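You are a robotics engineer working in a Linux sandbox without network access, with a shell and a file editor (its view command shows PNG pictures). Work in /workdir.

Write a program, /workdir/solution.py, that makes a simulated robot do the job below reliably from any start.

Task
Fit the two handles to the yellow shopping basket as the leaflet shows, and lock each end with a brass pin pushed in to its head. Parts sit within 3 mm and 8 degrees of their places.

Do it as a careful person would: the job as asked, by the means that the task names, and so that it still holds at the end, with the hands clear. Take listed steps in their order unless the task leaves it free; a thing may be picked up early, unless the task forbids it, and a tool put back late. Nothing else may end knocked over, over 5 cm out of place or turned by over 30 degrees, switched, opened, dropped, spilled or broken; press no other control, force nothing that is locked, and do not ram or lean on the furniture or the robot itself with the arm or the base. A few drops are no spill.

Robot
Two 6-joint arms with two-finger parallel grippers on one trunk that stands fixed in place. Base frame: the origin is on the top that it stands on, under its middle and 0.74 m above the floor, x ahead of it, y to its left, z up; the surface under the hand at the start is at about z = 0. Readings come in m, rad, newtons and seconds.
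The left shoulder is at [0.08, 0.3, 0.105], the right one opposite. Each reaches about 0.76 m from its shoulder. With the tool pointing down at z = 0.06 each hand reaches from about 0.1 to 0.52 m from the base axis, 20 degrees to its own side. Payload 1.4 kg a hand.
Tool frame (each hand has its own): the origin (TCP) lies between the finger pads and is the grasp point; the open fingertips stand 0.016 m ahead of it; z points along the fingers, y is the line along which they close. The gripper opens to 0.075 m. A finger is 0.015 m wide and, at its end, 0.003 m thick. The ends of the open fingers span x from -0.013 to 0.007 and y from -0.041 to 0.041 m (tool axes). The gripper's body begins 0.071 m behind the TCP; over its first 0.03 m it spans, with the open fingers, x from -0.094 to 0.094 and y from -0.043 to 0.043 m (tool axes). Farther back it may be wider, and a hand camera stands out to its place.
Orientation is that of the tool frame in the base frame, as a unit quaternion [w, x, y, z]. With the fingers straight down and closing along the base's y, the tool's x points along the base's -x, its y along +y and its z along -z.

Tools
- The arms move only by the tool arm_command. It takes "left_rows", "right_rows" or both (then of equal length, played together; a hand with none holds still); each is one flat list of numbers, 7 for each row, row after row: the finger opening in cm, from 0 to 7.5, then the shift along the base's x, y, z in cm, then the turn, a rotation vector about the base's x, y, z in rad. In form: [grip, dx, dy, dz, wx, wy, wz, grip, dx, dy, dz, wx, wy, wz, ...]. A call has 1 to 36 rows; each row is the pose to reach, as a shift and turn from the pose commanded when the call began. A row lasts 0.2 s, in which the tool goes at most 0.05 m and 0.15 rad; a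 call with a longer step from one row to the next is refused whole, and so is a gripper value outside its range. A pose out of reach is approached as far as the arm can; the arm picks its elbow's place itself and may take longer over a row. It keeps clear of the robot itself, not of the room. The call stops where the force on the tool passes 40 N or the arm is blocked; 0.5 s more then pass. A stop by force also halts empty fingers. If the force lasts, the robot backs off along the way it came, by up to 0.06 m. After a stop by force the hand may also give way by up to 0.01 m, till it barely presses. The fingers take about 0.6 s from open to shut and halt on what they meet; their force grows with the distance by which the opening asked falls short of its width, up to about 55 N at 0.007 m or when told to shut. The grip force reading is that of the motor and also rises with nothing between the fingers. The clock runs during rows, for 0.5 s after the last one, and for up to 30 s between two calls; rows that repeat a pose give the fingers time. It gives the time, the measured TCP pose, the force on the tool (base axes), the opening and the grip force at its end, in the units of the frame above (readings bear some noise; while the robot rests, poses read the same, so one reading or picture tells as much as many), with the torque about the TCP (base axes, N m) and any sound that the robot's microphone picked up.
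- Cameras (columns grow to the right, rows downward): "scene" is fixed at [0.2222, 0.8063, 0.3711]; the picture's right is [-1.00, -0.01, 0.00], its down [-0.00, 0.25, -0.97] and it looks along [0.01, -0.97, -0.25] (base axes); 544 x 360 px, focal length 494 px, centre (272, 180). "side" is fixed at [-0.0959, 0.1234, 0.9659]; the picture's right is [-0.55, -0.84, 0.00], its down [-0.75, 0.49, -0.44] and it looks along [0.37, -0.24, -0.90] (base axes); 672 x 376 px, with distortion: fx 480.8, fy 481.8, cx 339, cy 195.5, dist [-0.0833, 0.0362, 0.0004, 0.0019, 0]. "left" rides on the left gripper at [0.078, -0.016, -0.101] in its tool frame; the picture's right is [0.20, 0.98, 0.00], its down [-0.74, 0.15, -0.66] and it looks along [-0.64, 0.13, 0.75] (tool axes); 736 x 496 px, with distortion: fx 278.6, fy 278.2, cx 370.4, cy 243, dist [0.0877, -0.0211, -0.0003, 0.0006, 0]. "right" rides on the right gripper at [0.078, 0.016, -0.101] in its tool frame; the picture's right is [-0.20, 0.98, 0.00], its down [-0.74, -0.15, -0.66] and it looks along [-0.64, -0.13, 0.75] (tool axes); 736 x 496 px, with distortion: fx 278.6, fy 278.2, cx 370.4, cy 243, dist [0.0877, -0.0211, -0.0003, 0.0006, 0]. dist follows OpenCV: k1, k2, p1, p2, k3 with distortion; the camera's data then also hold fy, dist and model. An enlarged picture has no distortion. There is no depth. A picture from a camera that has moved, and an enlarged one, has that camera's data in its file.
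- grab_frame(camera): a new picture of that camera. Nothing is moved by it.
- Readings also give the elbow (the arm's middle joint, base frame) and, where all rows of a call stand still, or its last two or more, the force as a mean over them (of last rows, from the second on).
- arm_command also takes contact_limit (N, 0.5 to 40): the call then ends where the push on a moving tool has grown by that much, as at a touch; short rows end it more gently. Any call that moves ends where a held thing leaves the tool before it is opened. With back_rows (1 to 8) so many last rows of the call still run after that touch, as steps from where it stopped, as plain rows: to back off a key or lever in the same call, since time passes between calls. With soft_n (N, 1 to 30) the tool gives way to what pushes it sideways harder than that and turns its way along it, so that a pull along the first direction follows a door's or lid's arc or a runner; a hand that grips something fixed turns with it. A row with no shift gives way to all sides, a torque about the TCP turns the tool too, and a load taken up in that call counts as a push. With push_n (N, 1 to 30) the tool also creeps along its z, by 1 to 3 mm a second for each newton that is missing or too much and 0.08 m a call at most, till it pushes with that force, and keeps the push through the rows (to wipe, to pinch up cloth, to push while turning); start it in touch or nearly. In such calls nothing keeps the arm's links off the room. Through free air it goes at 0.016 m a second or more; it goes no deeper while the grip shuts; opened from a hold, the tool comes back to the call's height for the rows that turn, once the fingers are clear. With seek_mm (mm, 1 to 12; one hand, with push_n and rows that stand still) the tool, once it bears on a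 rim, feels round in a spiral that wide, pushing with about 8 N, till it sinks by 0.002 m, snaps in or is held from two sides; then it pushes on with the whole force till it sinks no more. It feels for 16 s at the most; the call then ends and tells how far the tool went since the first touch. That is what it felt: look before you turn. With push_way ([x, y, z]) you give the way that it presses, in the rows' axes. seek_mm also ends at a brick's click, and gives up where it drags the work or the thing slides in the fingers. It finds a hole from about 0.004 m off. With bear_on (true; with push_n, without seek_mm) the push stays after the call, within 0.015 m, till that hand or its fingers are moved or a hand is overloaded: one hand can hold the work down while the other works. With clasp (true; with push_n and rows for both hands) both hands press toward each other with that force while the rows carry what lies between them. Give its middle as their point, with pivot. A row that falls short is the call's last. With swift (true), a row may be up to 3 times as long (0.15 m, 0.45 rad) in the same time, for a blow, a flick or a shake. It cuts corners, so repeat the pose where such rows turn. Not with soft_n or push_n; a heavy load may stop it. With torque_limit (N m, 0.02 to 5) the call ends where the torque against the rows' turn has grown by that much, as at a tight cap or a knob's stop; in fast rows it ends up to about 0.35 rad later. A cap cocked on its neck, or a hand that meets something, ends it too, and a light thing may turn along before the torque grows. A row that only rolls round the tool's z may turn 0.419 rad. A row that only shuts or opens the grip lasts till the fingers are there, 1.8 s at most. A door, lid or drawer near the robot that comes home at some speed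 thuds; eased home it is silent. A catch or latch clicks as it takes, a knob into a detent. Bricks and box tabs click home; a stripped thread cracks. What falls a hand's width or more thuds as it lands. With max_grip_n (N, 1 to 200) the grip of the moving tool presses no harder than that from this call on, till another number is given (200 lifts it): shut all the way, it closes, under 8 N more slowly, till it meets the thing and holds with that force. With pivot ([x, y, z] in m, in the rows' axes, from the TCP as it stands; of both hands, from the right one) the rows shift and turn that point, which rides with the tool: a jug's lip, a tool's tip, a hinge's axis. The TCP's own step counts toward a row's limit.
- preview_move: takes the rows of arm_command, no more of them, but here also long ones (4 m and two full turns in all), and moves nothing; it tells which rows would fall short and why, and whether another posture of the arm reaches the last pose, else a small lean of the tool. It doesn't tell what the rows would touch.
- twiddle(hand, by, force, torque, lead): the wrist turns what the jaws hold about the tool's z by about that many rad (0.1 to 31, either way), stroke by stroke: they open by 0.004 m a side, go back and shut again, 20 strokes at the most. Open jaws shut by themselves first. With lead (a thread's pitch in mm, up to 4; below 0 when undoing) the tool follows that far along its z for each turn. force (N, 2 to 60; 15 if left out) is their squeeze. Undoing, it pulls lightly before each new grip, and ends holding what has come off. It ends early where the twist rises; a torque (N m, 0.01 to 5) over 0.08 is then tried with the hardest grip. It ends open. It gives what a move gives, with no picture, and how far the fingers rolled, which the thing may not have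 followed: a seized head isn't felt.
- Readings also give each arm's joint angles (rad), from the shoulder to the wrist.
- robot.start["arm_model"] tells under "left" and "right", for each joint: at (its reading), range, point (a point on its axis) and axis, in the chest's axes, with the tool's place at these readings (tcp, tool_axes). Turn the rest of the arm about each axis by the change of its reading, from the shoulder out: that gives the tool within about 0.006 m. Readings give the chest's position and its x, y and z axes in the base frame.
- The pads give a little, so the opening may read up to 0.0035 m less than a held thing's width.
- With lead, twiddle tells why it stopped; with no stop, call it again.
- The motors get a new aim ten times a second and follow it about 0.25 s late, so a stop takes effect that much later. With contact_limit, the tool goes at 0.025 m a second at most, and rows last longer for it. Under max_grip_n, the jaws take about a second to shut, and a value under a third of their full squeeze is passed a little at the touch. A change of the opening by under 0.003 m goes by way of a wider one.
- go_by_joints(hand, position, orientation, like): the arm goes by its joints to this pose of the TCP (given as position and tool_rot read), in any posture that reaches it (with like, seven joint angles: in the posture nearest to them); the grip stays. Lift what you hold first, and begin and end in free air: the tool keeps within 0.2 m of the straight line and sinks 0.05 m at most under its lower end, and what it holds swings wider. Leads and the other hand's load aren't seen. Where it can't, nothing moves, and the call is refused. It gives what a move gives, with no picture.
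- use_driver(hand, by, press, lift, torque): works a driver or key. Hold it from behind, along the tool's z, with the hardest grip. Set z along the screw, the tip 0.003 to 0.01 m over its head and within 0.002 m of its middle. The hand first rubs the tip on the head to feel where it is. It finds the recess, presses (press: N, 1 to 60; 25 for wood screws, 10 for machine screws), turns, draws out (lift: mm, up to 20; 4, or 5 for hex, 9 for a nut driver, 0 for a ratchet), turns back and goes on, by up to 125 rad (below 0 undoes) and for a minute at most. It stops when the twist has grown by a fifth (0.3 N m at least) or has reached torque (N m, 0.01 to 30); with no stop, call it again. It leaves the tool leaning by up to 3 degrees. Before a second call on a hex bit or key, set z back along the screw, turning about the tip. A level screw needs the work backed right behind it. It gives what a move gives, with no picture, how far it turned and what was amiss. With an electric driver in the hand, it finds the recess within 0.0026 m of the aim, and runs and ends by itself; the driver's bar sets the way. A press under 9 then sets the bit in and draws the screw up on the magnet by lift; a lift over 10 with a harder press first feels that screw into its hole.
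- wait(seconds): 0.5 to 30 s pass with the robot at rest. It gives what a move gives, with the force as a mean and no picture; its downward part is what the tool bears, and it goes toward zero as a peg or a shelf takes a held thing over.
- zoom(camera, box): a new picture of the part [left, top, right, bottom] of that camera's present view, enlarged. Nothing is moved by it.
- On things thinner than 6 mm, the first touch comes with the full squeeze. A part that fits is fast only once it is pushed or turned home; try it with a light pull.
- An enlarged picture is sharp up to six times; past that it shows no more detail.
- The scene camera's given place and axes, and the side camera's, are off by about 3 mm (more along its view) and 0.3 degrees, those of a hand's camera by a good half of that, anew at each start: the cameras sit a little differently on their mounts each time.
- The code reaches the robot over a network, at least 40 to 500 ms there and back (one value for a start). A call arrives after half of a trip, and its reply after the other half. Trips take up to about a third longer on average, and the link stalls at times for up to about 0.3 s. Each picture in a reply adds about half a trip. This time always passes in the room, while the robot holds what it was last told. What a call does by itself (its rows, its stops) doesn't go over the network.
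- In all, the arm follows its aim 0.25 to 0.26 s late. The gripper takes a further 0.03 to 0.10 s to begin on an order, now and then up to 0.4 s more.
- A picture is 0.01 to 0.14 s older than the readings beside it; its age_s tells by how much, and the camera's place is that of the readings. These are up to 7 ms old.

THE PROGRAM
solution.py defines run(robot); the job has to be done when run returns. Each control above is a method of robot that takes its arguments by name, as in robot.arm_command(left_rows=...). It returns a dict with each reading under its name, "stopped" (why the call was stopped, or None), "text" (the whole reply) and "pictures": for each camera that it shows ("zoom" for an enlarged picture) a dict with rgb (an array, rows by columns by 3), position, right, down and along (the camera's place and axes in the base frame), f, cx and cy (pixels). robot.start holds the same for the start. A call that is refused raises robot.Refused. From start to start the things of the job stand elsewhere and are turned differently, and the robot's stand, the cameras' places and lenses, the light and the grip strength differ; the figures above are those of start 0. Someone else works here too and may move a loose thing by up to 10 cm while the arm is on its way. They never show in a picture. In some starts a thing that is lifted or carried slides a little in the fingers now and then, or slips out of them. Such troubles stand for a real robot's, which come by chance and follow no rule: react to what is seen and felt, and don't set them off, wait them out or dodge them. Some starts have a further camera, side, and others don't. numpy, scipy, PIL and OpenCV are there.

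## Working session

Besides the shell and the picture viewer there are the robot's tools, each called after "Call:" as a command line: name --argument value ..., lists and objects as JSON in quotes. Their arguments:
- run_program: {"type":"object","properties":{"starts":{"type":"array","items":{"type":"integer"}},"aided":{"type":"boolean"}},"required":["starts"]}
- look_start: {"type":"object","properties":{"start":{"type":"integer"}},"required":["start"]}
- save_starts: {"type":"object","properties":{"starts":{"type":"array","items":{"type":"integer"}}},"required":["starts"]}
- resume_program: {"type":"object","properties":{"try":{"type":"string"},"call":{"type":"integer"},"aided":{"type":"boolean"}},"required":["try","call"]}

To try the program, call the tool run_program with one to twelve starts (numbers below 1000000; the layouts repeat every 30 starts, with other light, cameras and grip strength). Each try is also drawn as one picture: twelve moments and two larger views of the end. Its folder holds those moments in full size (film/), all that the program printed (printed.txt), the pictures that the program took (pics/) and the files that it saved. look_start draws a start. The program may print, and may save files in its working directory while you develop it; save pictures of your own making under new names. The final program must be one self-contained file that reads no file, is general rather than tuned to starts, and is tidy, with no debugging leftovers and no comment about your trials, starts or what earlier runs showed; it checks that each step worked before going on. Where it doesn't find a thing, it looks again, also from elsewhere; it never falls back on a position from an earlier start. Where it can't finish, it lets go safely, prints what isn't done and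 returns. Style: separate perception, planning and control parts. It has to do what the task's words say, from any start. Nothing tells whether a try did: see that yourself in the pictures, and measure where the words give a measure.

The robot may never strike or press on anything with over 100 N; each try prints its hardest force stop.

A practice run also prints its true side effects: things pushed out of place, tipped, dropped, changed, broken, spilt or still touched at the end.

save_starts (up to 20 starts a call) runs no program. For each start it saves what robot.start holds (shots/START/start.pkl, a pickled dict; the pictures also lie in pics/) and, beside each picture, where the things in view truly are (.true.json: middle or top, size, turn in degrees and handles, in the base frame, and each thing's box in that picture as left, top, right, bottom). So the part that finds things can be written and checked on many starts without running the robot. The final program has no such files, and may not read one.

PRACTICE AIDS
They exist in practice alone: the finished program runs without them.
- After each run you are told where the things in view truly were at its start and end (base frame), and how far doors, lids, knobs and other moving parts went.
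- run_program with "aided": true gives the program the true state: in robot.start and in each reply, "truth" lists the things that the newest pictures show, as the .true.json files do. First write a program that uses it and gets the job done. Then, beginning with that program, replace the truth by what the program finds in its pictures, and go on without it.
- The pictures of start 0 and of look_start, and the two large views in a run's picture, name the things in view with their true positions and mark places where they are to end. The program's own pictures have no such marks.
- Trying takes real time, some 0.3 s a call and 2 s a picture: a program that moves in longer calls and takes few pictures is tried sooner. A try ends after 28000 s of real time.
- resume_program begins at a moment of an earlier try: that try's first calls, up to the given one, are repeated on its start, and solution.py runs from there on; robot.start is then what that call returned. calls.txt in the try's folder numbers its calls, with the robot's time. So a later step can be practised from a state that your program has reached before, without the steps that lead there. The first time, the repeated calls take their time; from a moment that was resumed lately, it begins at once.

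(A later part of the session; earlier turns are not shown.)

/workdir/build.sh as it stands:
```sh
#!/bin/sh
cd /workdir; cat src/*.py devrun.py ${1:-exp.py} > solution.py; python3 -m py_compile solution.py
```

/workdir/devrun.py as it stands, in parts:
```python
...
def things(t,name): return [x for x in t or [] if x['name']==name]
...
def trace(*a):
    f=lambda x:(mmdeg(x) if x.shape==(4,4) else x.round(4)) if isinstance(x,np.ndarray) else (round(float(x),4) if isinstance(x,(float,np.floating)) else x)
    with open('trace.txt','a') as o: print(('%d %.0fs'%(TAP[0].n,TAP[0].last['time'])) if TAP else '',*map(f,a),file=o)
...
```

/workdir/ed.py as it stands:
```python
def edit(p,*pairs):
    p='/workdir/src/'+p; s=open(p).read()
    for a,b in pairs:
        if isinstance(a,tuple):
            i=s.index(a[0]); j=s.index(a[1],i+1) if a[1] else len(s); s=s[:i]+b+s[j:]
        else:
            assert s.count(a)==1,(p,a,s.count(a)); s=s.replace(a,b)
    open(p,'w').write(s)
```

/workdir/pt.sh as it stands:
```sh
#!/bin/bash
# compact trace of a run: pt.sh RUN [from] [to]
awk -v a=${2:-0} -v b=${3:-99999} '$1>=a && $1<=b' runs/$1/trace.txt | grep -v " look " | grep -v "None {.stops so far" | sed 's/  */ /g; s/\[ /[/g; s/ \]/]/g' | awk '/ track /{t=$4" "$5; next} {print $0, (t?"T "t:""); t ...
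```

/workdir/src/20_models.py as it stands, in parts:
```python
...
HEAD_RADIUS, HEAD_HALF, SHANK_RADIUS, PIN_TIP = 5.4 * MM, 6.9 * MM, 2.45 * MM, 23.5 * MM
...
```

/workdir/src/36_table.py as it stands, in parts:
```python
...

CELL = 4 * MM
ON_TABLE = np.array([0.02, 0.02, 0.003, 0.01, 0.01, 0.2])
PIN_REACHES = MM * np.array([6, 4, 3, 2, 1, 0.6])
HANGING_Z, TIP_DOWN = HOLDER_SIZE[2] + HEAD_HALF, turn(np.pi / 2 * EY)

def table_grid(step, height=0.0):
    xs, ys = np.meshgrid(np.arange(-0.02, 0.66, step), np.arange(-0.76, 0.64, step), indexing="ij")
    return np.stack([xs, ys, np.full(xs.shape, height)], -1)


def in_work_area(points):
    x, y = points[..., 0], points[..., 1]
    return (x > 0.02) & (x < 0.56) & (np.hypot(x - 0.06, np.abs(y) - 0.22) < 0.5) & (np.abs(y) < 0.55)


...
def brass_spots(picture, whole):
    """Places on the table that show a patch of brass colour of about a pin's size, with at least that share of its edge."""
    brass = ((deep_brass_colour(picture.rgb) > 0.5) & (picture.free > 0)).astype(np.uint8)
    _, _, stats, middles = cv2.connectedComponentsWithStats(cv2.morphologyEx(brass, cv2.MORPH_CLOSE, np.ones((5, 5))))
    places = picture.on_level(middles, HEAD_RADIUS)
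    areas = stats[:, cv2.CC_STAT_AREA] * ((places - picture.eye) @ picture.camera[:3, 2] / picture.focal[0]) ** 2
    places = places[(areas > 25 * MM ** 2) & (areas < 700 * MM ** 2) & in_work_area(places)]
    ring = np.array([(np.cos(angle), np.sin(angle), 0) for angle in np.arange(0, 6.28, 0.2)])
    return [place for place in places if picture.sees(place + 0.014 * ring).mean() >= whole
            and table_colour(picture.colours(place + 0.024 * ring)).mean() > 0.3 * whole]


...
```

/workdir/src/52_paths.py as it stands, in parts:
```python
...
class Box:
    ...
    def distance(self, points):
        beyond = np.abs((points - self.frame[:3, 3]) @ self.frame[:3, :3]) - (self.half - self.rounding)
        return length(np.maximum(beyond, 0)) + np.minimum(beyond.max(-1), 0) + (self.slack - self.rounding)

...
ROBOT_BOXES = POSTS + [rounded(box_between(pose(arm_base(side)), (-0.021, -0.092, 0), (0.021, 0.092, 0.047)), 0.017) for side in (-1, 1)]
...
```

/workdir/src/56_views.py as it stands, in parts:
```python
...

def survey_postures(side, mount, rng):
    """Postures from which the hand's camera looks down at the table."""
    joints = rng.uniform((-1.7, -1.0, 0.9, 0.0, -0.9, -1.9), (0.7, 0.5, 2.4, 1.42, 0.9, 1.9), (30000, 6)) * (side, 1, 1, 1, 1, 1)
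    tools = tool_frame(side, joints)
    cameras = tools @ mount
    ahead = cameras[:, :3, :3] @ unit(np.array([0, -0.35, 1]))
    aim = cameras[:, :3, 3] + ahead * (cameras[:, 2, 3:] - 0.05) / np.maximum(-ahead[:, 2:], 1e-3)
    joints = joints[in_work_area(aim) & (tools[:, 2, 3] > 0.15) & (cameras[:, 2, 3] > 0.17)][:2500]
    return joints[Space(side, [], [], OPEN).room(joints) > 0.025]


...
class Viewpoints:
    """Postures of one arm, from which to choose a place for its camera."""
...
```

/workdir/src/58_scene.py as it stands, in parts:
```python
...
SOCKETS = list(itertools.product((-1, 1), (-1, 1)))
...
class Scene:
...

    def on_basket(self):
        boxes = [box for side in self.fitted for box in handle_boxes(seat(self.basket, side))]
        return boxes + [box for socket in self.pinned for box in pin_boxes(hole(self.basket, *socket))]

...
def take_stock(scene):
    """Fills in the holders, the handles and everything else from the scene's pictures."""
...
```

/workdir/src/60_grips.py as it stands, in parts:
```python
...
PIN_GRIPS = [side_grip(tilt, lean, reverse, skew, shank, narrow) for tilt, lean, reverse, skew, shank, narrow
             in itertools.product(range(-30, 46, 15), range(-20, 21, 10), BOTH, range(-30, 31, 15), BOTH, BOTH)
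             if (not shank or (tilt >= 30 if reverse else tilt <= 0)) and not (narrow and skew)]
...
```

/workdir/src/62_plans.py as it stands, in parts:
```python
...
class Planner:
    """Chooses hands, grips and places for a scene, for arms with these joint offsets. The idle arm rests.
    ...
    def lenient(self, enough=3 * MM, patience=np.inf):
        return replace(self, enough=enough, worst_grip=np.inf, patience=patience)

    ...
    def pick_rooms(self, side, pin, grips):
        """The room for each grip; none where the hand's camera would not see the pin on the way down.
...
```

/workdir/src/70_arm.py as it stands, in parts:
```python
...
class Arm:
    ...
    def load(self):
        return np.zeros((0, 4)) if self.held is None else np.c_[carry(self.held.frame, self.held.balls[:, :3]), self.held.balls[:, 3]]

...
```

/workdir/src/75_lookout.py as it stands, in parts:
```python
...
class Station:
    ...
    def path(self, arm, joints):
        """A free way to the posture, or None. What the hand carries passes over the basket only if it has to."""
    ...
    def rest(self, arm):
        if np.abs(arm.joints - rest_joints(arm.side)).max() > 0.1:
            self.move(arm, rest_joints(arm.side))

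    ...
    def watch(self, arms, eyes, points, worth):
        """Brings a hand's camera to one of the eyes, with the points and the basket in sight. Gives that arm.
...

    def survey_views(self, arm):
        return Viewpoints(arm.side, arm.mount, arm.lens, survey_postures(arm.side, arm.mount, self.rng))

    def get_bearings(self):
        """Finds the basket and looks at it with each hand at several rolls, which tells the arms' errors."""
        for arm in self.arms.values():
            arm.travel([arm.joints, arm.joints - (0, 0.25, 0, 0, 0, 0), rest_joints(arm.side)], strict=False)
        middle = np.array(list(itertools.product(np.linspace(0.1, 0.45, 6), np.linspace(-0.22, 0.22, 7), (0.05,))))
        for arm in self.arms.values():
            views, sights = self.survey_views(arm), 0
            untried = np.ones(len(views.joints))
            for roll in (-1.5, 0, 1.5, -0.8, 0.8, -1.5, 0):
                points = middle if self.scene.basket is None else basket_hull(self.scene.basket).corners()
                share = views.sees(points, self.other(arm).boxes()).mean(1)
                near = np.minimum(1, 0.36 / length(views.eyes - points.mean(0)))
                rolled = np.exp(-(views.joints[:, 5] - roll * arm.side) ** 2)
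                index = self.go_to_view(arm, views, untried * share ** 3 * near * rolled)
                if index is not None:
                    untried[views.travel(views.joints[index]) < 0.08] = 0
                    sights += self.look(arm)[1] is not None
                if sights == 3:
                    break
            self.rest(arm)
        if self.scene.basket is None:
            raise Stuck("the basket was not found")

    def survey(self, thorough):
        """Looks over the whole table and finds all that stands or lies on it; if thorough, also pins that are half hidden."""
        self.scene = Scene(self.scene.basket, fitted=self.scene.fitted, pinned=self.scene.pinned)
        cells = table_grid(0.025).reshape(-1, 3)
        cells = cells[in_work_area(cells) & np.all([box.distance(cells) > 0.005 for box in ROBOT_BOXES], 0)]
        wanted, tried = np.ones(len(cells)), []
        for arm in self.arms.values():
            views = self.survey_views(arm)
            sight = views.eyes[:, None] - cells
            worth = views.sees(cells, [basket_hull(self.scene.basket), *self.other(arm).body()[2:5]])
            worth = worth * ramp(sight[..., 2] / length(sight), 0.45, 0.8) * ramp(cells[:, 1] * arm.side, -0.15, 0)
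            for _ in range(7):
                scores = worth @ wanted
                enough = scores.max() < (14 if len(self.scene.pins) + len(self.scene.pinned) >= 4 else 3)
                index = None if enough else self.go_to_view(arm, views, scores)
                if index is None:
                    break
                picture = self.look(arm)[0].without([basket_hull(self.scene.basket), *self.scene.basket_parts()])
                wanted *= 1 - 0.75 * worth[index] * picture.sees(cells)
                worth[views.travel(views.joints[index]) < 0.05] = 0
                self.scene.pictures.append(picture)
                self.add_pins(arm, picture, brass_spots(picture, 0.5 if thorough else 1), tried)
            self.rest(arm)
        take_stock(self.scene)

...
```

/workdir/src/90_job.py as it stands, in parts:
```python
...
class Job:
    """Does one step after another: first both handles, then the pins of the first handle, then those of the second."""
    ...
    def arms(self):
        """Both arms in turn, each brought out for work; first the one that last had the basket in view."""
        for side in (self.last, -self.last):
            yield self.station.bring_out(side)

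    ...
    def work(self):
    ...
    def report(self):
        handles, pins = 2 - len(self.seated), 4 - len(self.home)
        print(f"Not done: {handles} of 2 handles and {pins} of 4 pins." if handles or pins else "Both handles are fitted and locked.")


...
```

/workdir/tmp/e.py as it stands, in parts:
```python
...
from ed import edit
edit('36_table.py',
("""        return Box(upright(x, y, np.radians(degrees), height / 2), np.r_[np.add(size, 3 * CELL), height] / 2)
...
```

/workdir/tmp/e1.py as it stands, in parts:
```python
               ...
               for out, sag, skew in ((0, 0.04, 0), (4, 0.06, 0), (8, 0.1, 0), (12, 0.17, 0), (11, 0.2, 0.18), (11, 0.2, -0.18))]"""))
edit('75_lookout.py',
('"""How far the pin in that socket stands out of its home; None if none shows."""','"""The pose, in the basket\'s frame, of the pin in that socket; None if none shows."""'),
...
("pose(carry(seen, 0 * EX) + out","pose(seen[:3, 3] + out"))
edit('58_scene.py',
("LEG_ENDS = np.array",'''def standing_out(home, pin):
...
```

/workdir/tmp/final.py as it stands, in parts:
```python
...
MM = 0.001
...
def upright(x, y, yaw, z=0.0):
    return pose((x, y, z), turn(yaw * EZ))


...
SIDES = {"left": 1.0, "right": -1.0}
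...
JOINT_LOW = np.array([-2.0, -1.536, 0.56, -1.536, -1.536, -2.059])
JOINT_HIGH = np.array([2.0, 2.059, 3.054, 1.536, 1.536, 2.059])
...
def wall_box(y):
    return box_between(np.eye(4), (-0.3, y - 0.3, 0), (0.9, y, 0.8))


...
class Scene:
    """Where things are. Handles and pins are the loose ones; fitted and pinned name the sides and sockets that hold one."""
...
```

View /workdir/tmp/a.png

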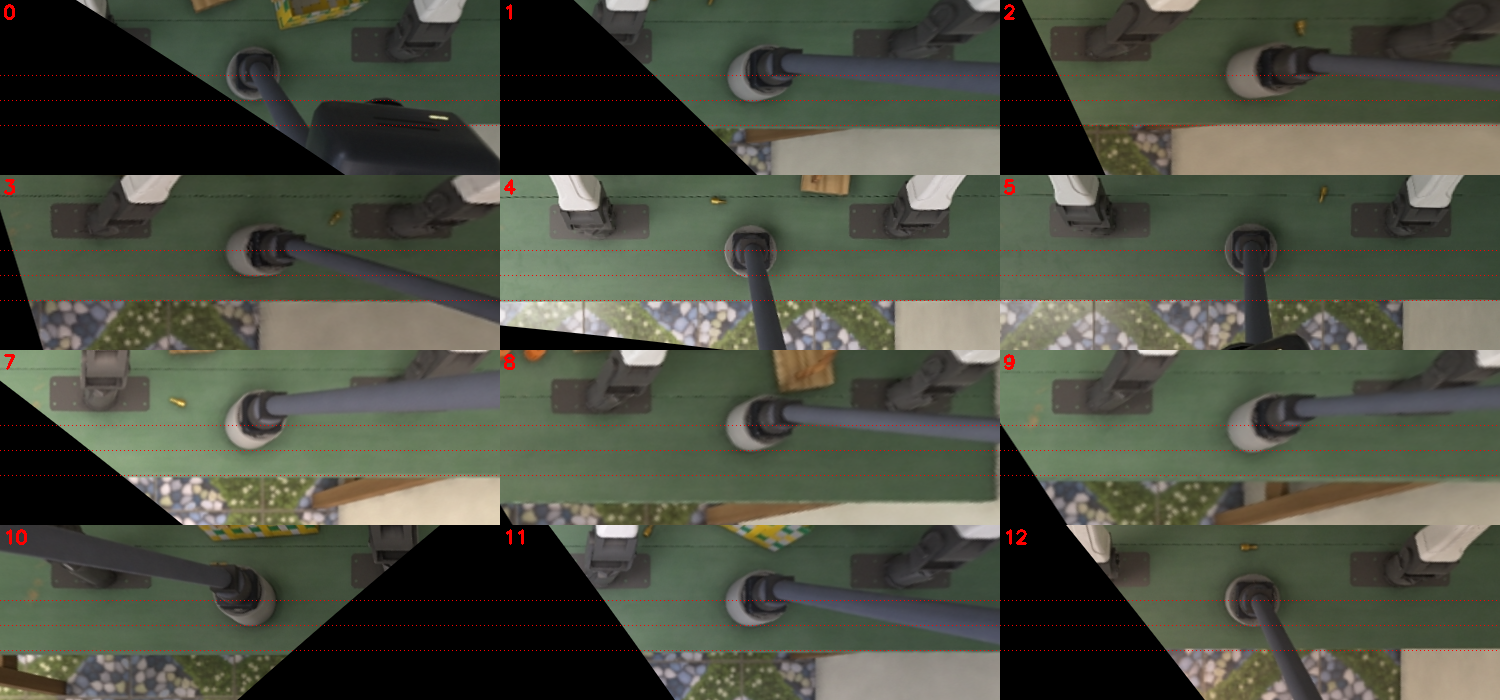

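```bash
cd /workdir && cat > tmp/rear2.py <<'E'
import sys; sys.path.insert(0,"/workdir")
from dev import *
import dev
S=pickle.load(open('shots/18/start.pkl','rb'))
for h in SIDES: print(h,S['arm_model'][h]['range'])
sc=Scene(upright(.285,.009,np.radians(-3)),others=[wall_box(-.6)],holders=[upright(.227,.184,0.05),upright(.219,-.218,-.3)],fitted=[1,-1])
pl=Planner(sc,{1.0:np.zeros(6),-1.0:np.zeros(6)},np.random.default_rng(0)).lenient()
rng=np.random.default_rng(1)
for lim in (2.0,2.5):
    JOINT_LOW[0],JOINT_HIGH[0]=-lim,lim
    print('limit',lim); ys=np.arange(0.0,0.25,.03); print('      ',' '.join('%5.2f'%y for y in ys))
    for x in np.arange(.06,-.07,-.03):
        row=[]
        for y in ys:
            r=[max(pl.pick_rooms(s,upright(x,y,a,HEAD_RADIUS),PIN_GRIPS).max() for s in (1.,-1.)) for a in rng.uniform(-3,3,2)]
            row.append(max(-9,min(r)*1e3))
        print('%5.2f '%x,' '.join('%5.0f'%v for v in row),flush=True)
E
time python tmp/rear2.py; sed -n 1,200p src/70_arm.py
```

```text
left [[-2.58309, 3.01942], [-1.53589, 2.05949], [0.0, 0.0], [0.03491, 3.05433], [-1.53589, 1.53589], [0.03491, 3.10669], [-2.05949, 2.05949]]
right [[-2.58309, 3.01942], [-1.53589, 2.05949], [0.0, 0.0], [0.03491, 3.05433], [-1.53589, 1.53589], [0.03491, 3.10669], [-2.05949, 2.05949]]
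limit 2.0
        0.00  0.03  0.06  0.09  0.12  0.15  0.18  0.21  0.24
 0.06      0     5    21    22    22    22     6    -1    -0
 0.03     -1    -0     9    22    22    22    10    -1    -0
 0.00     -0    -0    14    21    22    18    15     4     0
-0.03     -0    -0     6    17    22    22    20    12     6
-0.06     -0    -0     7    18    22    22    19    15    13
limit 2.5
        0.00  0.03  0.06  0.09  0.12  0.15  0.18  0.21  0.24
 0.06     -0     7    21    22    22    22     3    -0    -2
 0.03     -0    -1    13    18    22    22     9    -0    -0
 0.00     -2    -0    11    22    22    22    22    19    17
-0.03     -0    -0    11    22    22    22    22    22    18
-0.06      1    12    22    22    22    22    22    22    22


# =============================================================================
# Control: one arm
# =============================================================================

FIRM, SOFT = 200, 1.5


class Stuck(Exception):
    """A step did not work."""


class Replan(Exception):
    """A thing was seen at another place than planned; the scene has been put right."""


@dataclass
class Held:
    """What a hand holds: its pose in the tool's axes and the balls that fill it.

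    Origin is the tool's pose when it was taken, and retreat the shift that frees the hand from it when it is put down.
    """
    frame: np.ndarray
    balls: np.ndarray
    origin: np.ndarray
    retreat: np.ndarray


def in_short_steps(origin, poses):
    """The poses, with more of them wherever a step is too long for one row."""
    parts = []
    for start, end in zip([origin, *poses], poses):
        rows = max(length(end[:3, 3] - start[:3, 3]) / 0.047, length(rotvec(end @ inverse(start))) / 0.143)
        parts.append(between(start, end, int(rows) + 1)[1:])
    return np.concatenate(parts)


class Arm:
    """Moves one arm and takes its camera's pictures. It is given true poses and corrects for the readings' errors."""

    def __init__(self, robot, name, calibration):
        self.robot, self.name, self.side, self.calibration = robot, name, SIDES[name], calibration
        self.angles = None
        self.read(robot.start)
        self.opening = min(OPEN, self.gap)
        self.given_mount = inverse(self.reading) @ Picture(robot.start["pictures"][name]).camera
        self.balance = white_balance(robot.start["pictures"][name]["rgb"])
        self.lens = self._picture(robot.start["pictures"][name], self.camera, 0.06)
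        self.lens.cover([carry(self.tool, piece) for gap in (0, 0.02) for piece in gripper_pieces(gap)], 0.06)
        self.lens.free = np.pad(self.lens.free[15:-15, 15:-15], 15)
        self.held = None
        # The shift that frees the hand while it is close to something.
        self.way_out = None

    def read(self, reply):
        w, *xyz = reply[f"{self.name}_tool_rot"]
        self.reading = pose(reply[f"{self.name}_position"], Rotation.from_quat([*xyz, w]).as_matrix())
        before, self.angles = self.angles, joints_for(self.side, self.reading)
        if before is not None:
            self.calibration.moved(self.side, self.angles - before)
        self.gap = reply[f"{self.name}_finger_gap"]
        self.force = np.array(reply[f"{self.name}_contact_force"])
        self.reply = reply

    @property
    def tool(self):
        return self.calibration.true_tool(self.side, self.angles)

    @property
    def joints(self):
        return joints_for(self.side, self.tool)

    @property
    def mount(self):
        return self.given_mount @ self.calibration.seat(self.side)

    @property
    def camera(self):
        return self.tool @ self.mount

    @property
    def load(self):
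        return np.zeros((0, 4)) if self.held is None else np.c_[carry(self.held.frame, self.held.balls[:, :3]), self.held.balls[:, 3]]

    def is_empty(self):
        return self.gap < 1.2 * MM

    def body(self):
        return arm_boxes(self.side, self.joints, self.gap)

    def boxes(self):
        """The arm and its load as obstacles."""
        return arm_boxes(self.side, self.joints, OPEN) + [Box(self.tool @ pose(ball[:3]), np.full(3, ball[3])) for ball in self.load[::2]]

    def space(self, obstacles, other_arm):
        return Space(self.side, obstacles, other_arm, max(self.gap, self.opening), self.load, self.calibration.offsets(self.side))

    def rows(self, origin, poses):
        steps = [(self.opening * 100, *(100 * (p[:3, 3] - origin[:3, 3])), *rotvec(p @ inverse(origin))) for p in poses]
        return {f"{self.name}_rows": [round(float(value), 5) for step in steps for value in step]}

    def play(self, origin, poses, strict):
        """Plays poses, as they are read, from the one last commanded. Tells whether all of them were within reach."""
        poses = in_short_steps(origin, poses)
        for _ in range(len(poses)):
            turns = length(rotvec(poses[:36] @ inverse(origin)))
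            count = int(np.argmax(np.r_[turns > 2.4, True]))
            self.read(self.robot.arm_command(**self.rows(origin, poses[:count])))
            origin, poses = poses[count - 1], poses[count:]
            short = any("out of reach" in key for key in self.reply) and length(origin[:3, 3] - self.reading[:3, 3]) > 6 * MM
            if self.reply["stopped"] or (short and strict):
                raise Stuck(f"the {self.name} arm was stopped: {self.reply['stopped'] or 'out of reach'}")
            if short or not len(poses):
                break
        return not short

    def follow(self, tools, strict=True, within=np.inf):
        """Goes through the poses. If something keeps the tool farther from the last one than that, it backs off.

        A stretched arm sags by itself, so ending too low counts half.
        """
        poses = np.r_[[self.reading], self.calibration.read_tools(self.side, np.array(tools))]
        if np.isnan(poses).any():
            raise Stuck(f"a pose is beyond the {self.name} arm's reach")
        in_reach = self.play(poses[0], poses[1:], strict)
        misses = (poses - self.reading)[:, :3, 3]
        if in_reach and length(np.minimum(misses[-1], misses[-1] * (1, 1, 0.5))) > within:
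            self.play(poses[-1], poses[max(0, length(misses).argmin() - 2):-1][::-1], strict=False)
            raise Stuck(f"something is in the {self.name} hand's way")

    def travel(self, corners, strict=True):
        """Goes along a way through joint space, slower at both of its ends and with a load."""
        fine = np.concatenate([np.linspace(a, b, 200) for a, b in zip(corners, corners[1:])])
        tools = tool_frame(self.side, fine)
        effort = np.maximum.reduce([length(np.diff(tools[:, :3, 3], axis=0)) / 0.04,
                                    length(rotvec(tools[1:] @ inverse(tools[:-1]))) / 0.13,
                                    np.abs(np.diff(fine, axis=0)).max(1) / 0.16]) * (1.5 if len(self.load) else 1)
        done = np.r_[0, np.cumsum(effort)]
        marks = np.linspace(0, done[-1], int(done[-1]) + 2)
        marks = np.sort(np.r_[marks[1:], marks[1] / 3, marks[-1] - marks[1] / 3])
        self.follow(tools[np.minimum(np.searchsorted(done, marks), len(tools) - 1)], strict, within=0.016)

    def line(self, goal, step=0.015, **options):
        start = self.tool
        count = max(length(goal[:3, 3] - start[:3, 3]) / step, length(rotvec(goal @ inverse(start))) / 0.08)
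        self.follow(between(start, goal, int(count) + 1)[1:], **options)

    def twisted(self, goal):
        return length(rotvec(goal @ inverse(self.tool))) > 0.015

    def correct(self, goal, point):
        """One step that brings the tool's point to that of the goal; a slight twist is left as it is."""
        self.line(goal if self.twisted(goal) else shifted(self.tool, carry(goal, point) - carry(self.tool, point)))

    def settle(self, goal, within=0.6 * MM, tries=4, point=(0, 0, 0)):
        """Corrects what friction leaves between the tool's point and that of the goal, unless something holds it back."""
        miss = np.inf
        for _ in range(tries):
            before, miss = miss, length(carry(goal, point) - carry(self.tool, point))
            if (miss < within and not self.twisted(goal)) or miss > max(4 * MM, 0.8 * before):
                break
            self.correct(goal, point)

    def reach_in(self, goal, **exactness):
        """Goes slowly to a pose that is close to a thing."""
        self.line(goal, step=0.008, within=7 * MM)
        self.settle(goal, **exactness)

    def creep(self, goal, direction, point, step=3 * MM):
        """Advances along the goal's line in short calls that correct each other, unless something blocks it."""
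        distance = (carry(goal, point) - carry(self.tool, point)) @ direction
        for left in np.linspace(distance, 0, int(abs(distance) / step) + 2)[1:]:
            if (carry(goal, point) - carry(self.tool, point)) @ direction - left > step + 3 * MM:
                break
            self.correct(shifted(goal, -left * direction), point)

    def touch_down(self, goal, step=2.5 * MM):
        """Sinks along the goal's upright line until the tool lags behind its orders and bears on something. Gives that lag."""
        lag = 0.0
        for _ in range(12):
            height = self.tool[2, 3]
            self.line(shifted(self.tool, (*(goal - self.tool)[:2, 3], -step)))
            lag += step - (height - self.tool[2, 3])
            if lag > (3 * MM if self.force[2] > 2.5 else 11 * MM):
                break
        return lag

    def lowest(self):
        """The height of the fingertips' lowest corner."""
        return carry(self.tool, np.concatenate(gripper_pieces(self.gap)[:2]))[:, 2].min()

    def pause(self):
        self.read(self.robot.wait(seconds=0.5))

    def withdraw(self):
        way_out, self.way_out = self.way_out, None
        if way_out is not None:
            self.line(shifted(self.tool, way_out), step=0.008, strict=False)

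real	0m31.360s
user	0m31.292s
sys	0m0.164s
```

```bash
cd /workdir && grep -n "JOINT_LOW\|JOINT_HIGH\|def wall_box" src/*.py; grep -n "def wall_box" -A3 src/52_paths.py; sed -n 215,260p src/52_paths.py; python - <<'E'
from ed import edit
edit('36_table.py',
("CELL = 4 * MM\n", "CELL = 4 * MM\n# How far beyond the work area a pin may have been moved or may have rolled.\nFRINGE = 0.1\n"),
("np.arange(-0.02, 0.66, step)", "np.arange(-0.07, 0.66, step)"),
('''def in_work_area(points):
    x, y = points[..., 0], points[..., 1]
    return (x > 0.02) & (x < 0.56) & (np.hypot(x - 0.06, np.abs(y) - 0.22) < 0.5) & (np.abs(y) < 0.55)
''','''def in_work_area(points, margin=0.0):
    x, y = points[..., 0], np.abs(points[..., 1])
    return np.maximum.reduce([0.02 - x, x - 0.56, y - 0.55, np.hypot(x - 0.06, y - 0.22) - 0.5]) < margin
'''),
("(areas < 700 * MM ** 2) & in_work_area(places)]","(areas < 700 * MM ** 2) & in_work_area(places, FRINGE)]"))
edit('56_views.py',
('''def survey_postures(side, mount, rng):
    """Postures from which the hand's camera looks down at the table."""
    joints = rng.uniform((-1.7, -1.0,''','''def survey_postures(side, mount, rng, margin):
    """Postures from which the hand's camera looks down at the work area, or up to the margin beyond it."""
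    inmost = -2.2 if margin else -1.7
    joints = rng.uniform((inmost, -1.0,'''),
("in_work_area(aim)","in_work_area(aim, margin)"))
edit('58_scene.py',
('''    def on_basket(self):''','''    def lacks_pins(self):
        return len(self.pins) + len(self.pinned) < len(SOCKETS)

    def on_basket(self):'''))
edit('75_lookout.py',
('''    def survey_views(self, arm):
        return Viewpoints(arm.side, arm.mount, arm.lens, survey_postures(arm.side, arm.mount, self.rng))''',
'''    def survey_views(self, arm, margin=0.0):
        return Viewpoints(arm.side, arm.mount, arm.lens, survey_postures(arm.side, arm.mount, self.rng, margin))'''),
('''        """Looks over the whole table and finds all that stands or lies on it; if thorough, also pins that are half hidden."""
        self.scene = Scene(self.scene.basket, fitted=self.scene.fitted, pinned=self.scene.pinned)
        cells = table_grid(0.025).reshape(-1, 3)
        cells = cells[in_work_area(cells) & np.all([box.distance(cells) > 0.005 for box in ROBOT_BOXES], 0)]
        wanted, tried = np.ones(len(cells)), []
        for arm in self.arms.values():
            views = self.survey_views(arm)
''','''        """Finds all that stands or lies on the table; if thorough, also pins that are half hidden or out on the fringe."""
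        self.scene = Scene(self.scene.basket, fitted=self.scene.fitted, pinned=self.scene.pinned)
        self.look_over(0.0, thorough)
        if thorough and self.scene.lacks_pins():
            self.look_over(FRINGE, thorough)
        take_stock(self.scene)

    def look_over(self, margin, thorough):
        """Takes pictures of the work area, or with a margin chiefly of that, and notes the pins in them."""
        cells = table_grid(0.025).reshape(-1, 3)
        cells = cells[in_work_area(cells, margin) & np.all([box.distance(cells) > 0.005 for box in ROBOT_BOXES], 0)]
        wanted, tried = np.where(in_work_area(cells), 0.05 if margin else 1.0, 1.0), []
        for arm in self.arms.values():
            views = self.survey_views(arm, margin)
'''),
("(14 if len(self.scene.pins) + len(self.scene.pinned) >= 4 else 3)","(3 if self.scene.lacks_pins() else np.inf if margin else 14)"))
E
W=170 ./pt.sh 038_start160 250 317
```

```text
src/50_kinematics.py:9:JOINT_LOW = np.array([-2.0, -1.536, 0.56, -1.536, -1.536, -2.059])
src/50_kinematics.py:10:JOINT_HIGH = np.array([2.0, 2.059, 3.054, 1.536, 1.536, 2.059])
src/50_kinematics.py:68:    return np.nan_to_num(np.minimum(joints - JOINT_LOW, JOINT_HIGH - joints).min(-1), nan=-1.0)
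src/52_paths.py:79:def wall_box(y):
src/52_paths.py:231:            aim = np.clip(aim, JOINT_LOW + 0.1, JOINT_HIGH - 0.1)
79:def wall_box(y):
80-    return box_between(np.eye(4), (-0.3, y - 0.3, 0), (0.9, y, 0.8))
81-
82-

        def passable(first, second):
            way = np.linspace(first, second, int(np.abs((second - first) * JOINT_LEVERS).sum() / 0.012) + 2)
            return free(way[2::5]) and free(way)

        if passable(start, goal):
            return [start, goal]
        trees = [[(start, None)], [(goal, None)]]
        for attempt in range(900):
            if attempt % 3 and attempt > 40:
                grown, other = sorted(trees, key=len)
                near, spread = grown[rng.integers(len(grown) // 2, len(grown))][0], rng.uniform(0.05, 0.5)
            else:
                grown, other = trees[attempt % 2], trees[1 - attempt % 2]
                near, spread = start + np.clip(rng.uniform(-0.3, 1.3), 0, 1) * (goal - start), rng.uniform(0.2, 1)
            aim = near + spread * (rng.normal(size=6) * (0.3, 0.35, 0.35, 0.4, 0.4, 0.5) - (0, 0.2, 0.35, 0.1, 0, 0))
            aim = np.clip(aim, JOINT_LOW + 0.1, JOINT_HIGH - 0.1)
            if free(aim[None]) and link_to(grown, aim, passable) and link_to(other, aim, passable):
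                return shortened(branch(trees[0])[::-1] + branch(trees[1])[1:], passable)
        return None


def link_to(tree, aim, passable):
    for index in np.argsort([length((node - aim) * JOINT_LEVERS) for node, _ in tree])[:2]:
        if passable(tree[index][0], aim):
            tree.append((aim, index))
            return True
    return False


def branch(tree):
    """The nodes from the newest one back to the root."""
    index, nodes = len(tree) - 1, []
    while index is not None:
        node, index = tree[index]
        nodes.append(node)
    return nodes


def shortened(corners, passable):
    for index in range(len(corners) - 2, 0, -1):
        before, corner, after = corners[index - 1:index + 2]
        closer = (before + after) / 4 + corner / 2
        if passable(before, after):
            del corners[index]
        elif passable(before, closer) and passable(closer, after):
250 down rise -1.8 lag 4.8 [0.3 -0.1 0.1] [0.5 0.1 5.1] 
251 gap 0.0095 of 0.0108 
255 held 1.00 50 [1.7 -0.7 1.1 0. 1.5 -0.4] 
258 no basket 0.00 0 
260 line up [-6.1 -0.6 -6.6] [((-48, 114, 83), 92), ((51, 88, 89), 93)] 
264 line up [1.6 -0.1 -1.2] [((-49, 106, 89), 92), ((51, 88, 89), 93)] 
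266 line up [0.9 0.6 -0.1] [((-48, 107, 90), 92), ((51, 88, 89), 93)] 
269 advance 15.1 [-16.5 -1.2 -0.8 -0.6 -0.1 0.] gave 0.5 [3.8 -2.6 1.1] [((-51, 104, 89), 92), ((51, 88, 89), 93)] 
272 advance 12.0 [-12.8 -0.4 -1. -0.6 -0.1 -0.1] gave 1.7 [3.5 -2.3 0.4] [((-50, 100, 89), 92), ((50, 89, 89), 93)] 
275 advance 8.3 [-12.4 0. -1.1 -1. -0.3 -0.8] gave 5.2 [3. -2.2 0.3] [((-49, 100, 90), 92), ((50, 88, 90), 93)] 
278 advance 7.9 [-12.2 0.1 -1.5 -0.3 -0.1 -0.5] gave 4.5 [1.2 -0.1 -0.1] [((-50, 99, 92), 91), ((49, 88, 91), 92)] 
281 advance 7.7 [-11.9 0.5 -1.2 -0.3 -0.6 -1.3] gave 4.7 [1.5 -0.5 0.8] [((-50, 99, 92), 91), ((50, 88, 91), 92)] 
284 advance 7.4 [-11.8 0.7 -0.6 0.1 -0.2 -1.1] gave 4.8 [4.8 -2.3 0.5] [((-50, 98, 91), 91), ((50, 88, 91), 92)] 
287 advance 7.3 [-11.4 0.4 -2. -0.2 -0.7 -0.4] gave 5.3 [0.4 -1.3 0.1] [((-49, 98, 94), 91), ((50, 87, 94), 91)] 
290 advance 6.9 [-11.4 0.8 -1.4 -0.2 -1. -1.4] gave 5.3 [2.6 -1.9 0.1] [((-49, 98, 94), 91), ((50, 87, 93), 92)] 
293 advance 17.4 [-11.7 0.3 -0.2 0.1 -0.2 -0.2] gave -3.5 [-0.8 1. -1.7] [((-50, 98, 94), 88), ((50, 87, 93), 92)] 
296 advance 17.7 [-11.9 -0.1 -0. 0.3 0.5 0.6] gave -6.5 [-0.3 0.5 0.3] [((-49, 99, 93), 88), ((50, 88, 92), 92)] 
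299 advance 17.9 [-11.9 -0.3 0.1 0.2 0.3 1.2] gave -6.8 [-3. 2.3 -1.4] [((-50, 99, 93), 88), ((50, 87, 92), 92)] 
302 advance 17.9 [-12. -0.2 0.3 -0.2 0.2 0.6] gave -5.1 [-1.1 0.7 -1.5] [((-50, 99, 93), 87), ((50, 88, 92), 92)] 
305 advance 18.0 [-12.2 -0.7 0.3 -0.1 0.7 1.3] gave -6.2 [-1.2 -0.4 -1.6] [((-51, 99, 92), 87), ((49, 88, 90), 93)] 
310 head 0.00 0 [0. -0. -0.3 -0. -2.3 -0.] eye [0.0065 -0.0858 0.1815] [((49, 89, 89), 93)] 
313 head 0.00 0 [0. -0. -0.3 -0. -2.3 -0.] eye [0.0102 -0.0578 0.1937] [((49, 89, 89), 93)] 
316 head 0.00 0 [0. -0. -0.3 0. -2.3 0.] eye [0.0165 -0.0667 0.1949] [((49, 89, 89), 93)] 
316 TROUBLE a pin is not in its hole 
```

```bash
cd /workdir && python - <<'E'
from ed import edit
edit('75_lookout.py',('''            self.rest(arm)
        take_stock(self.scene)

    def add_pins''','''            self.rest(arm)

    def add_pins'''))
edit('50_kinematics.py',("np.array([-2.0, -1.536","np.array([-2.4, -1.536"),("np.array([2.0, 2.059","np.array([2.4, 2.059"))
E
sed -n 236,272p src/75_lookout.py; cat devrun.py | tail -40; cat exp.py; ./build.sh
```

```text
    def survey(self, thorough):
        """Finds all that stands or lies on the table; if thorough, also pins that are half hidden or out on the fringe."""
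        self.scene = Scene(self.scene.basket, fitted=self.scene.fitted, pinned=self.scene.pinned)
        self.look_over(0.0, thorough)
        if thorough and self.scene.lacks_pins():
            self.look_over(FRINGE, thorough)
        take_stock(self.scene)

    def look_over(self, margin, thorough):
        """Takes pictures of the work area, or with a margin chiefly of that, and notes the pins in them."""
        cells = table_grid(0.025).reshape(-1, 3)
        cells = cells[in_work_area(cells, margin) & np.all([box.distance(cells) > 0.005 for box in ROBOT_BOXES], 0)]
        wanted, tried = np.where(in_work_area(cells), 0.05 if margin else 1.0, 1.0), []
        for arm in self.arms.values():
            views = self.survey_views(arm, margin)
            sight = views.eyes[:, None] - cells
            worth = views.sees(cells, [basket_hull(self.scene.basket), *self.other(arm).body()[2:5]])
            worth = worth * ramp(sight[..., 2] / length(sight), 0.45, 0.8) * ramp(cells[:, 1] * arm.side, -0.15, 0)
            for _ in range(7):
                scores = worth @ wanted
                enough = scores.max() < (3 if self.scene.lacks_pins() else np.inf if margin else 14)
                index = None if enough else self.go_to_view(arm, views, scores)
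                if index is None:
                    break
                picture = self.look(arm)[0].without([basket_hull(self.scene.basket), *self.scene.basket_parts()])
                wanted *= 1 - 0.75 * worth[index] * picture.sees(cells)
                worth[views.travel(views.joints[index]) < 0.05] = 0
                self.scene.pictures.append(picture)
                self.add_pins(arm, picture, brass_spots(picture, 0.5 if thorough else 1), tried)
            self.rest(arm)

    def add_pins(self, arm, picture, spots, tried):
        """Looks closer at each new brass spot, but twice at most at one that is no pin."""
        for place in spots:
            known = any(length(picture.pixels(place) - picture.pixels(pin[:3, 3])) < 0.02 * picture.focal[0] / length(place - picture.eye)
                        for pin in self.scene.pins)
            if not known and sum(length(place - other) < 0.02 for other in tried) < 2:
            if r.get('truth'): s.truth=r['truth']
            odd={k:r[k] for k in r if not k.startswith(('left_','right_','chest','left joints','right joints','head pan')) and k not in('time','stopped','text','pictures','truth','stops so far')}
            if name not in('grab_frame','zoom','preview_move') and (r.get('stopped') or odd): trace('   [call',name,r.get('stopped'),odd,']')
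            s.log.append(dict(n=s.n,name=name,kw=kw,read=s.last,truth=r.get('truth'),text=r['text'],note=s.note,extra=s.extra() if s.extra else None))
            return r
        return call
    def save(s): pickle.dump(s.log,open('dump.pkl','wb'))
def things(t,name): return [x for x in t or [] if x['name']==name]
def tframe(x,z=0): return upright(x['centre'][0],x['centre'][1],wrap(np.radians(x['yaw']+90),np.pi),z)
def pinframe(x): return upright(*x['centre'][:2],np.radians(x['yaw']+90),.0055)@pose((-.0083,0,0))
def mmdeg(T): return (six(T)*[1e3,1e3,1e3,57.3,57.3,57.3]).round(1)
TAP=[]
def trace(*a):
    f=lambda x:(mmdeg(x) if x.shape==(4,4) else x.round(4)) if isinstance(x,np.ndarray) else (round(float(x),4) if isinstance(x,(float,np.floating)) else x)
    with open('trace.txt','a') as o: print(('%d %.0fs'%(TAP[0].n,TAP[0].last['time'])) if TAP else '',*map(f,a),file=o)
def truths(name):
    """true places of the things of that name in the true basket's frame, mm"""
    t=TAP[0].truth; b=things(t,'shopping basket')
    if not b: return None
    F=inverse(tframe(b[0]))
    return [(tuple((carry(F,x['centre'])*1e3).round().astype(int).tolist()),x.get('tilt')) for x in things(t,name) if x['centre'][2]>.05]
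def plain(scene):
    return dict(basket=scene.basket,handles=scene.handles,pins=scene.pins,holders=scene.holders,others=[(b.frame,b.half,b.rounding) for b in scene.others],fitted=scene.fitted,pinned=scene.pinned)
KEPT=[]
def keep(S): 
    KEPT.append(copy.deepcopy(dict(n=TAP[0].n,scene=plain(S.scene),state=S.calibration.state,cov=S.calibration.covariance))); pickle.dump(KEPT,open('scenes.pkl','wb'))
import threading,os,time as _time,sys,traceback
LIMIT=600
def run(robot):
    robot=Tap(robot); TAP[:]=[robot]; t0=_time.time(); me=threading.get_ident()
    def bark():
        print('WATCHDOG'); print(''.join(traceback.format_stack(sys._current_frames()[me])[-5:])); sys.stdout.flush()
        try: robot.save()
        finally: os._exit(3)
    dog=threading.Timer(LIMIT,bark); dog.daemon=True; dog.start()
    try: go(robot)
    finally: dog.cancel(); robot.save(); print('real %.0f s'%(_time.time()-t0),'cpu %.0f'%_time.process_time(),'calls',robot.n,'sim',robot.last['time'])
def watch(robot,S):
    robot.extra=lambda:{a.name:(a.tool,a.mount) for a in S.arms.values()}|{'basket':S.scene.basket,'held':{a.name:a.held.frame for a in S.arms.values() if a.held},
        'scene':copy.deepcopy(plain(S.scene)),'cal':S.calibration.state.copy(),'balls':{a.name:a.held.balls for a in S.arms.values() if a.held}}
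LIMIT=3000
MOST_TROUBLES=5
def go(robot):
    J=Job(robot); watch(robot,J.station)
    J.work(); J.report()
```

```bash
cd /workdir && cat > exp_fringe.py <<'E'
LIMIT=3000
MOST_TROUBLES=5
def go(robot):
    J=Job(robot); watch(robot,J.station); S=J.station
    b=things(robot.start['truth'],'shopping basket')[0]['centre']
    if abs(b[0]-.285)+abs(b[1]-.009)>.003:
        plain_look=S.look_over; first=[1]
        def look_over(margin,thorough):
            plain_look(margin,thorough)
            if first:
                first.pop(); real=Scene.lacks_pins; Scene.lacks_pins=lambda s:True
                trace('FRINGE begin'); plain_look(FRINGE,True); trace('FRINGE end'); Scene.lacks_pins=real
        S.look_over=look_over
    J.work(); J.report()
E
./build.sh exp_fringe.py
```

```text
(no output)
```

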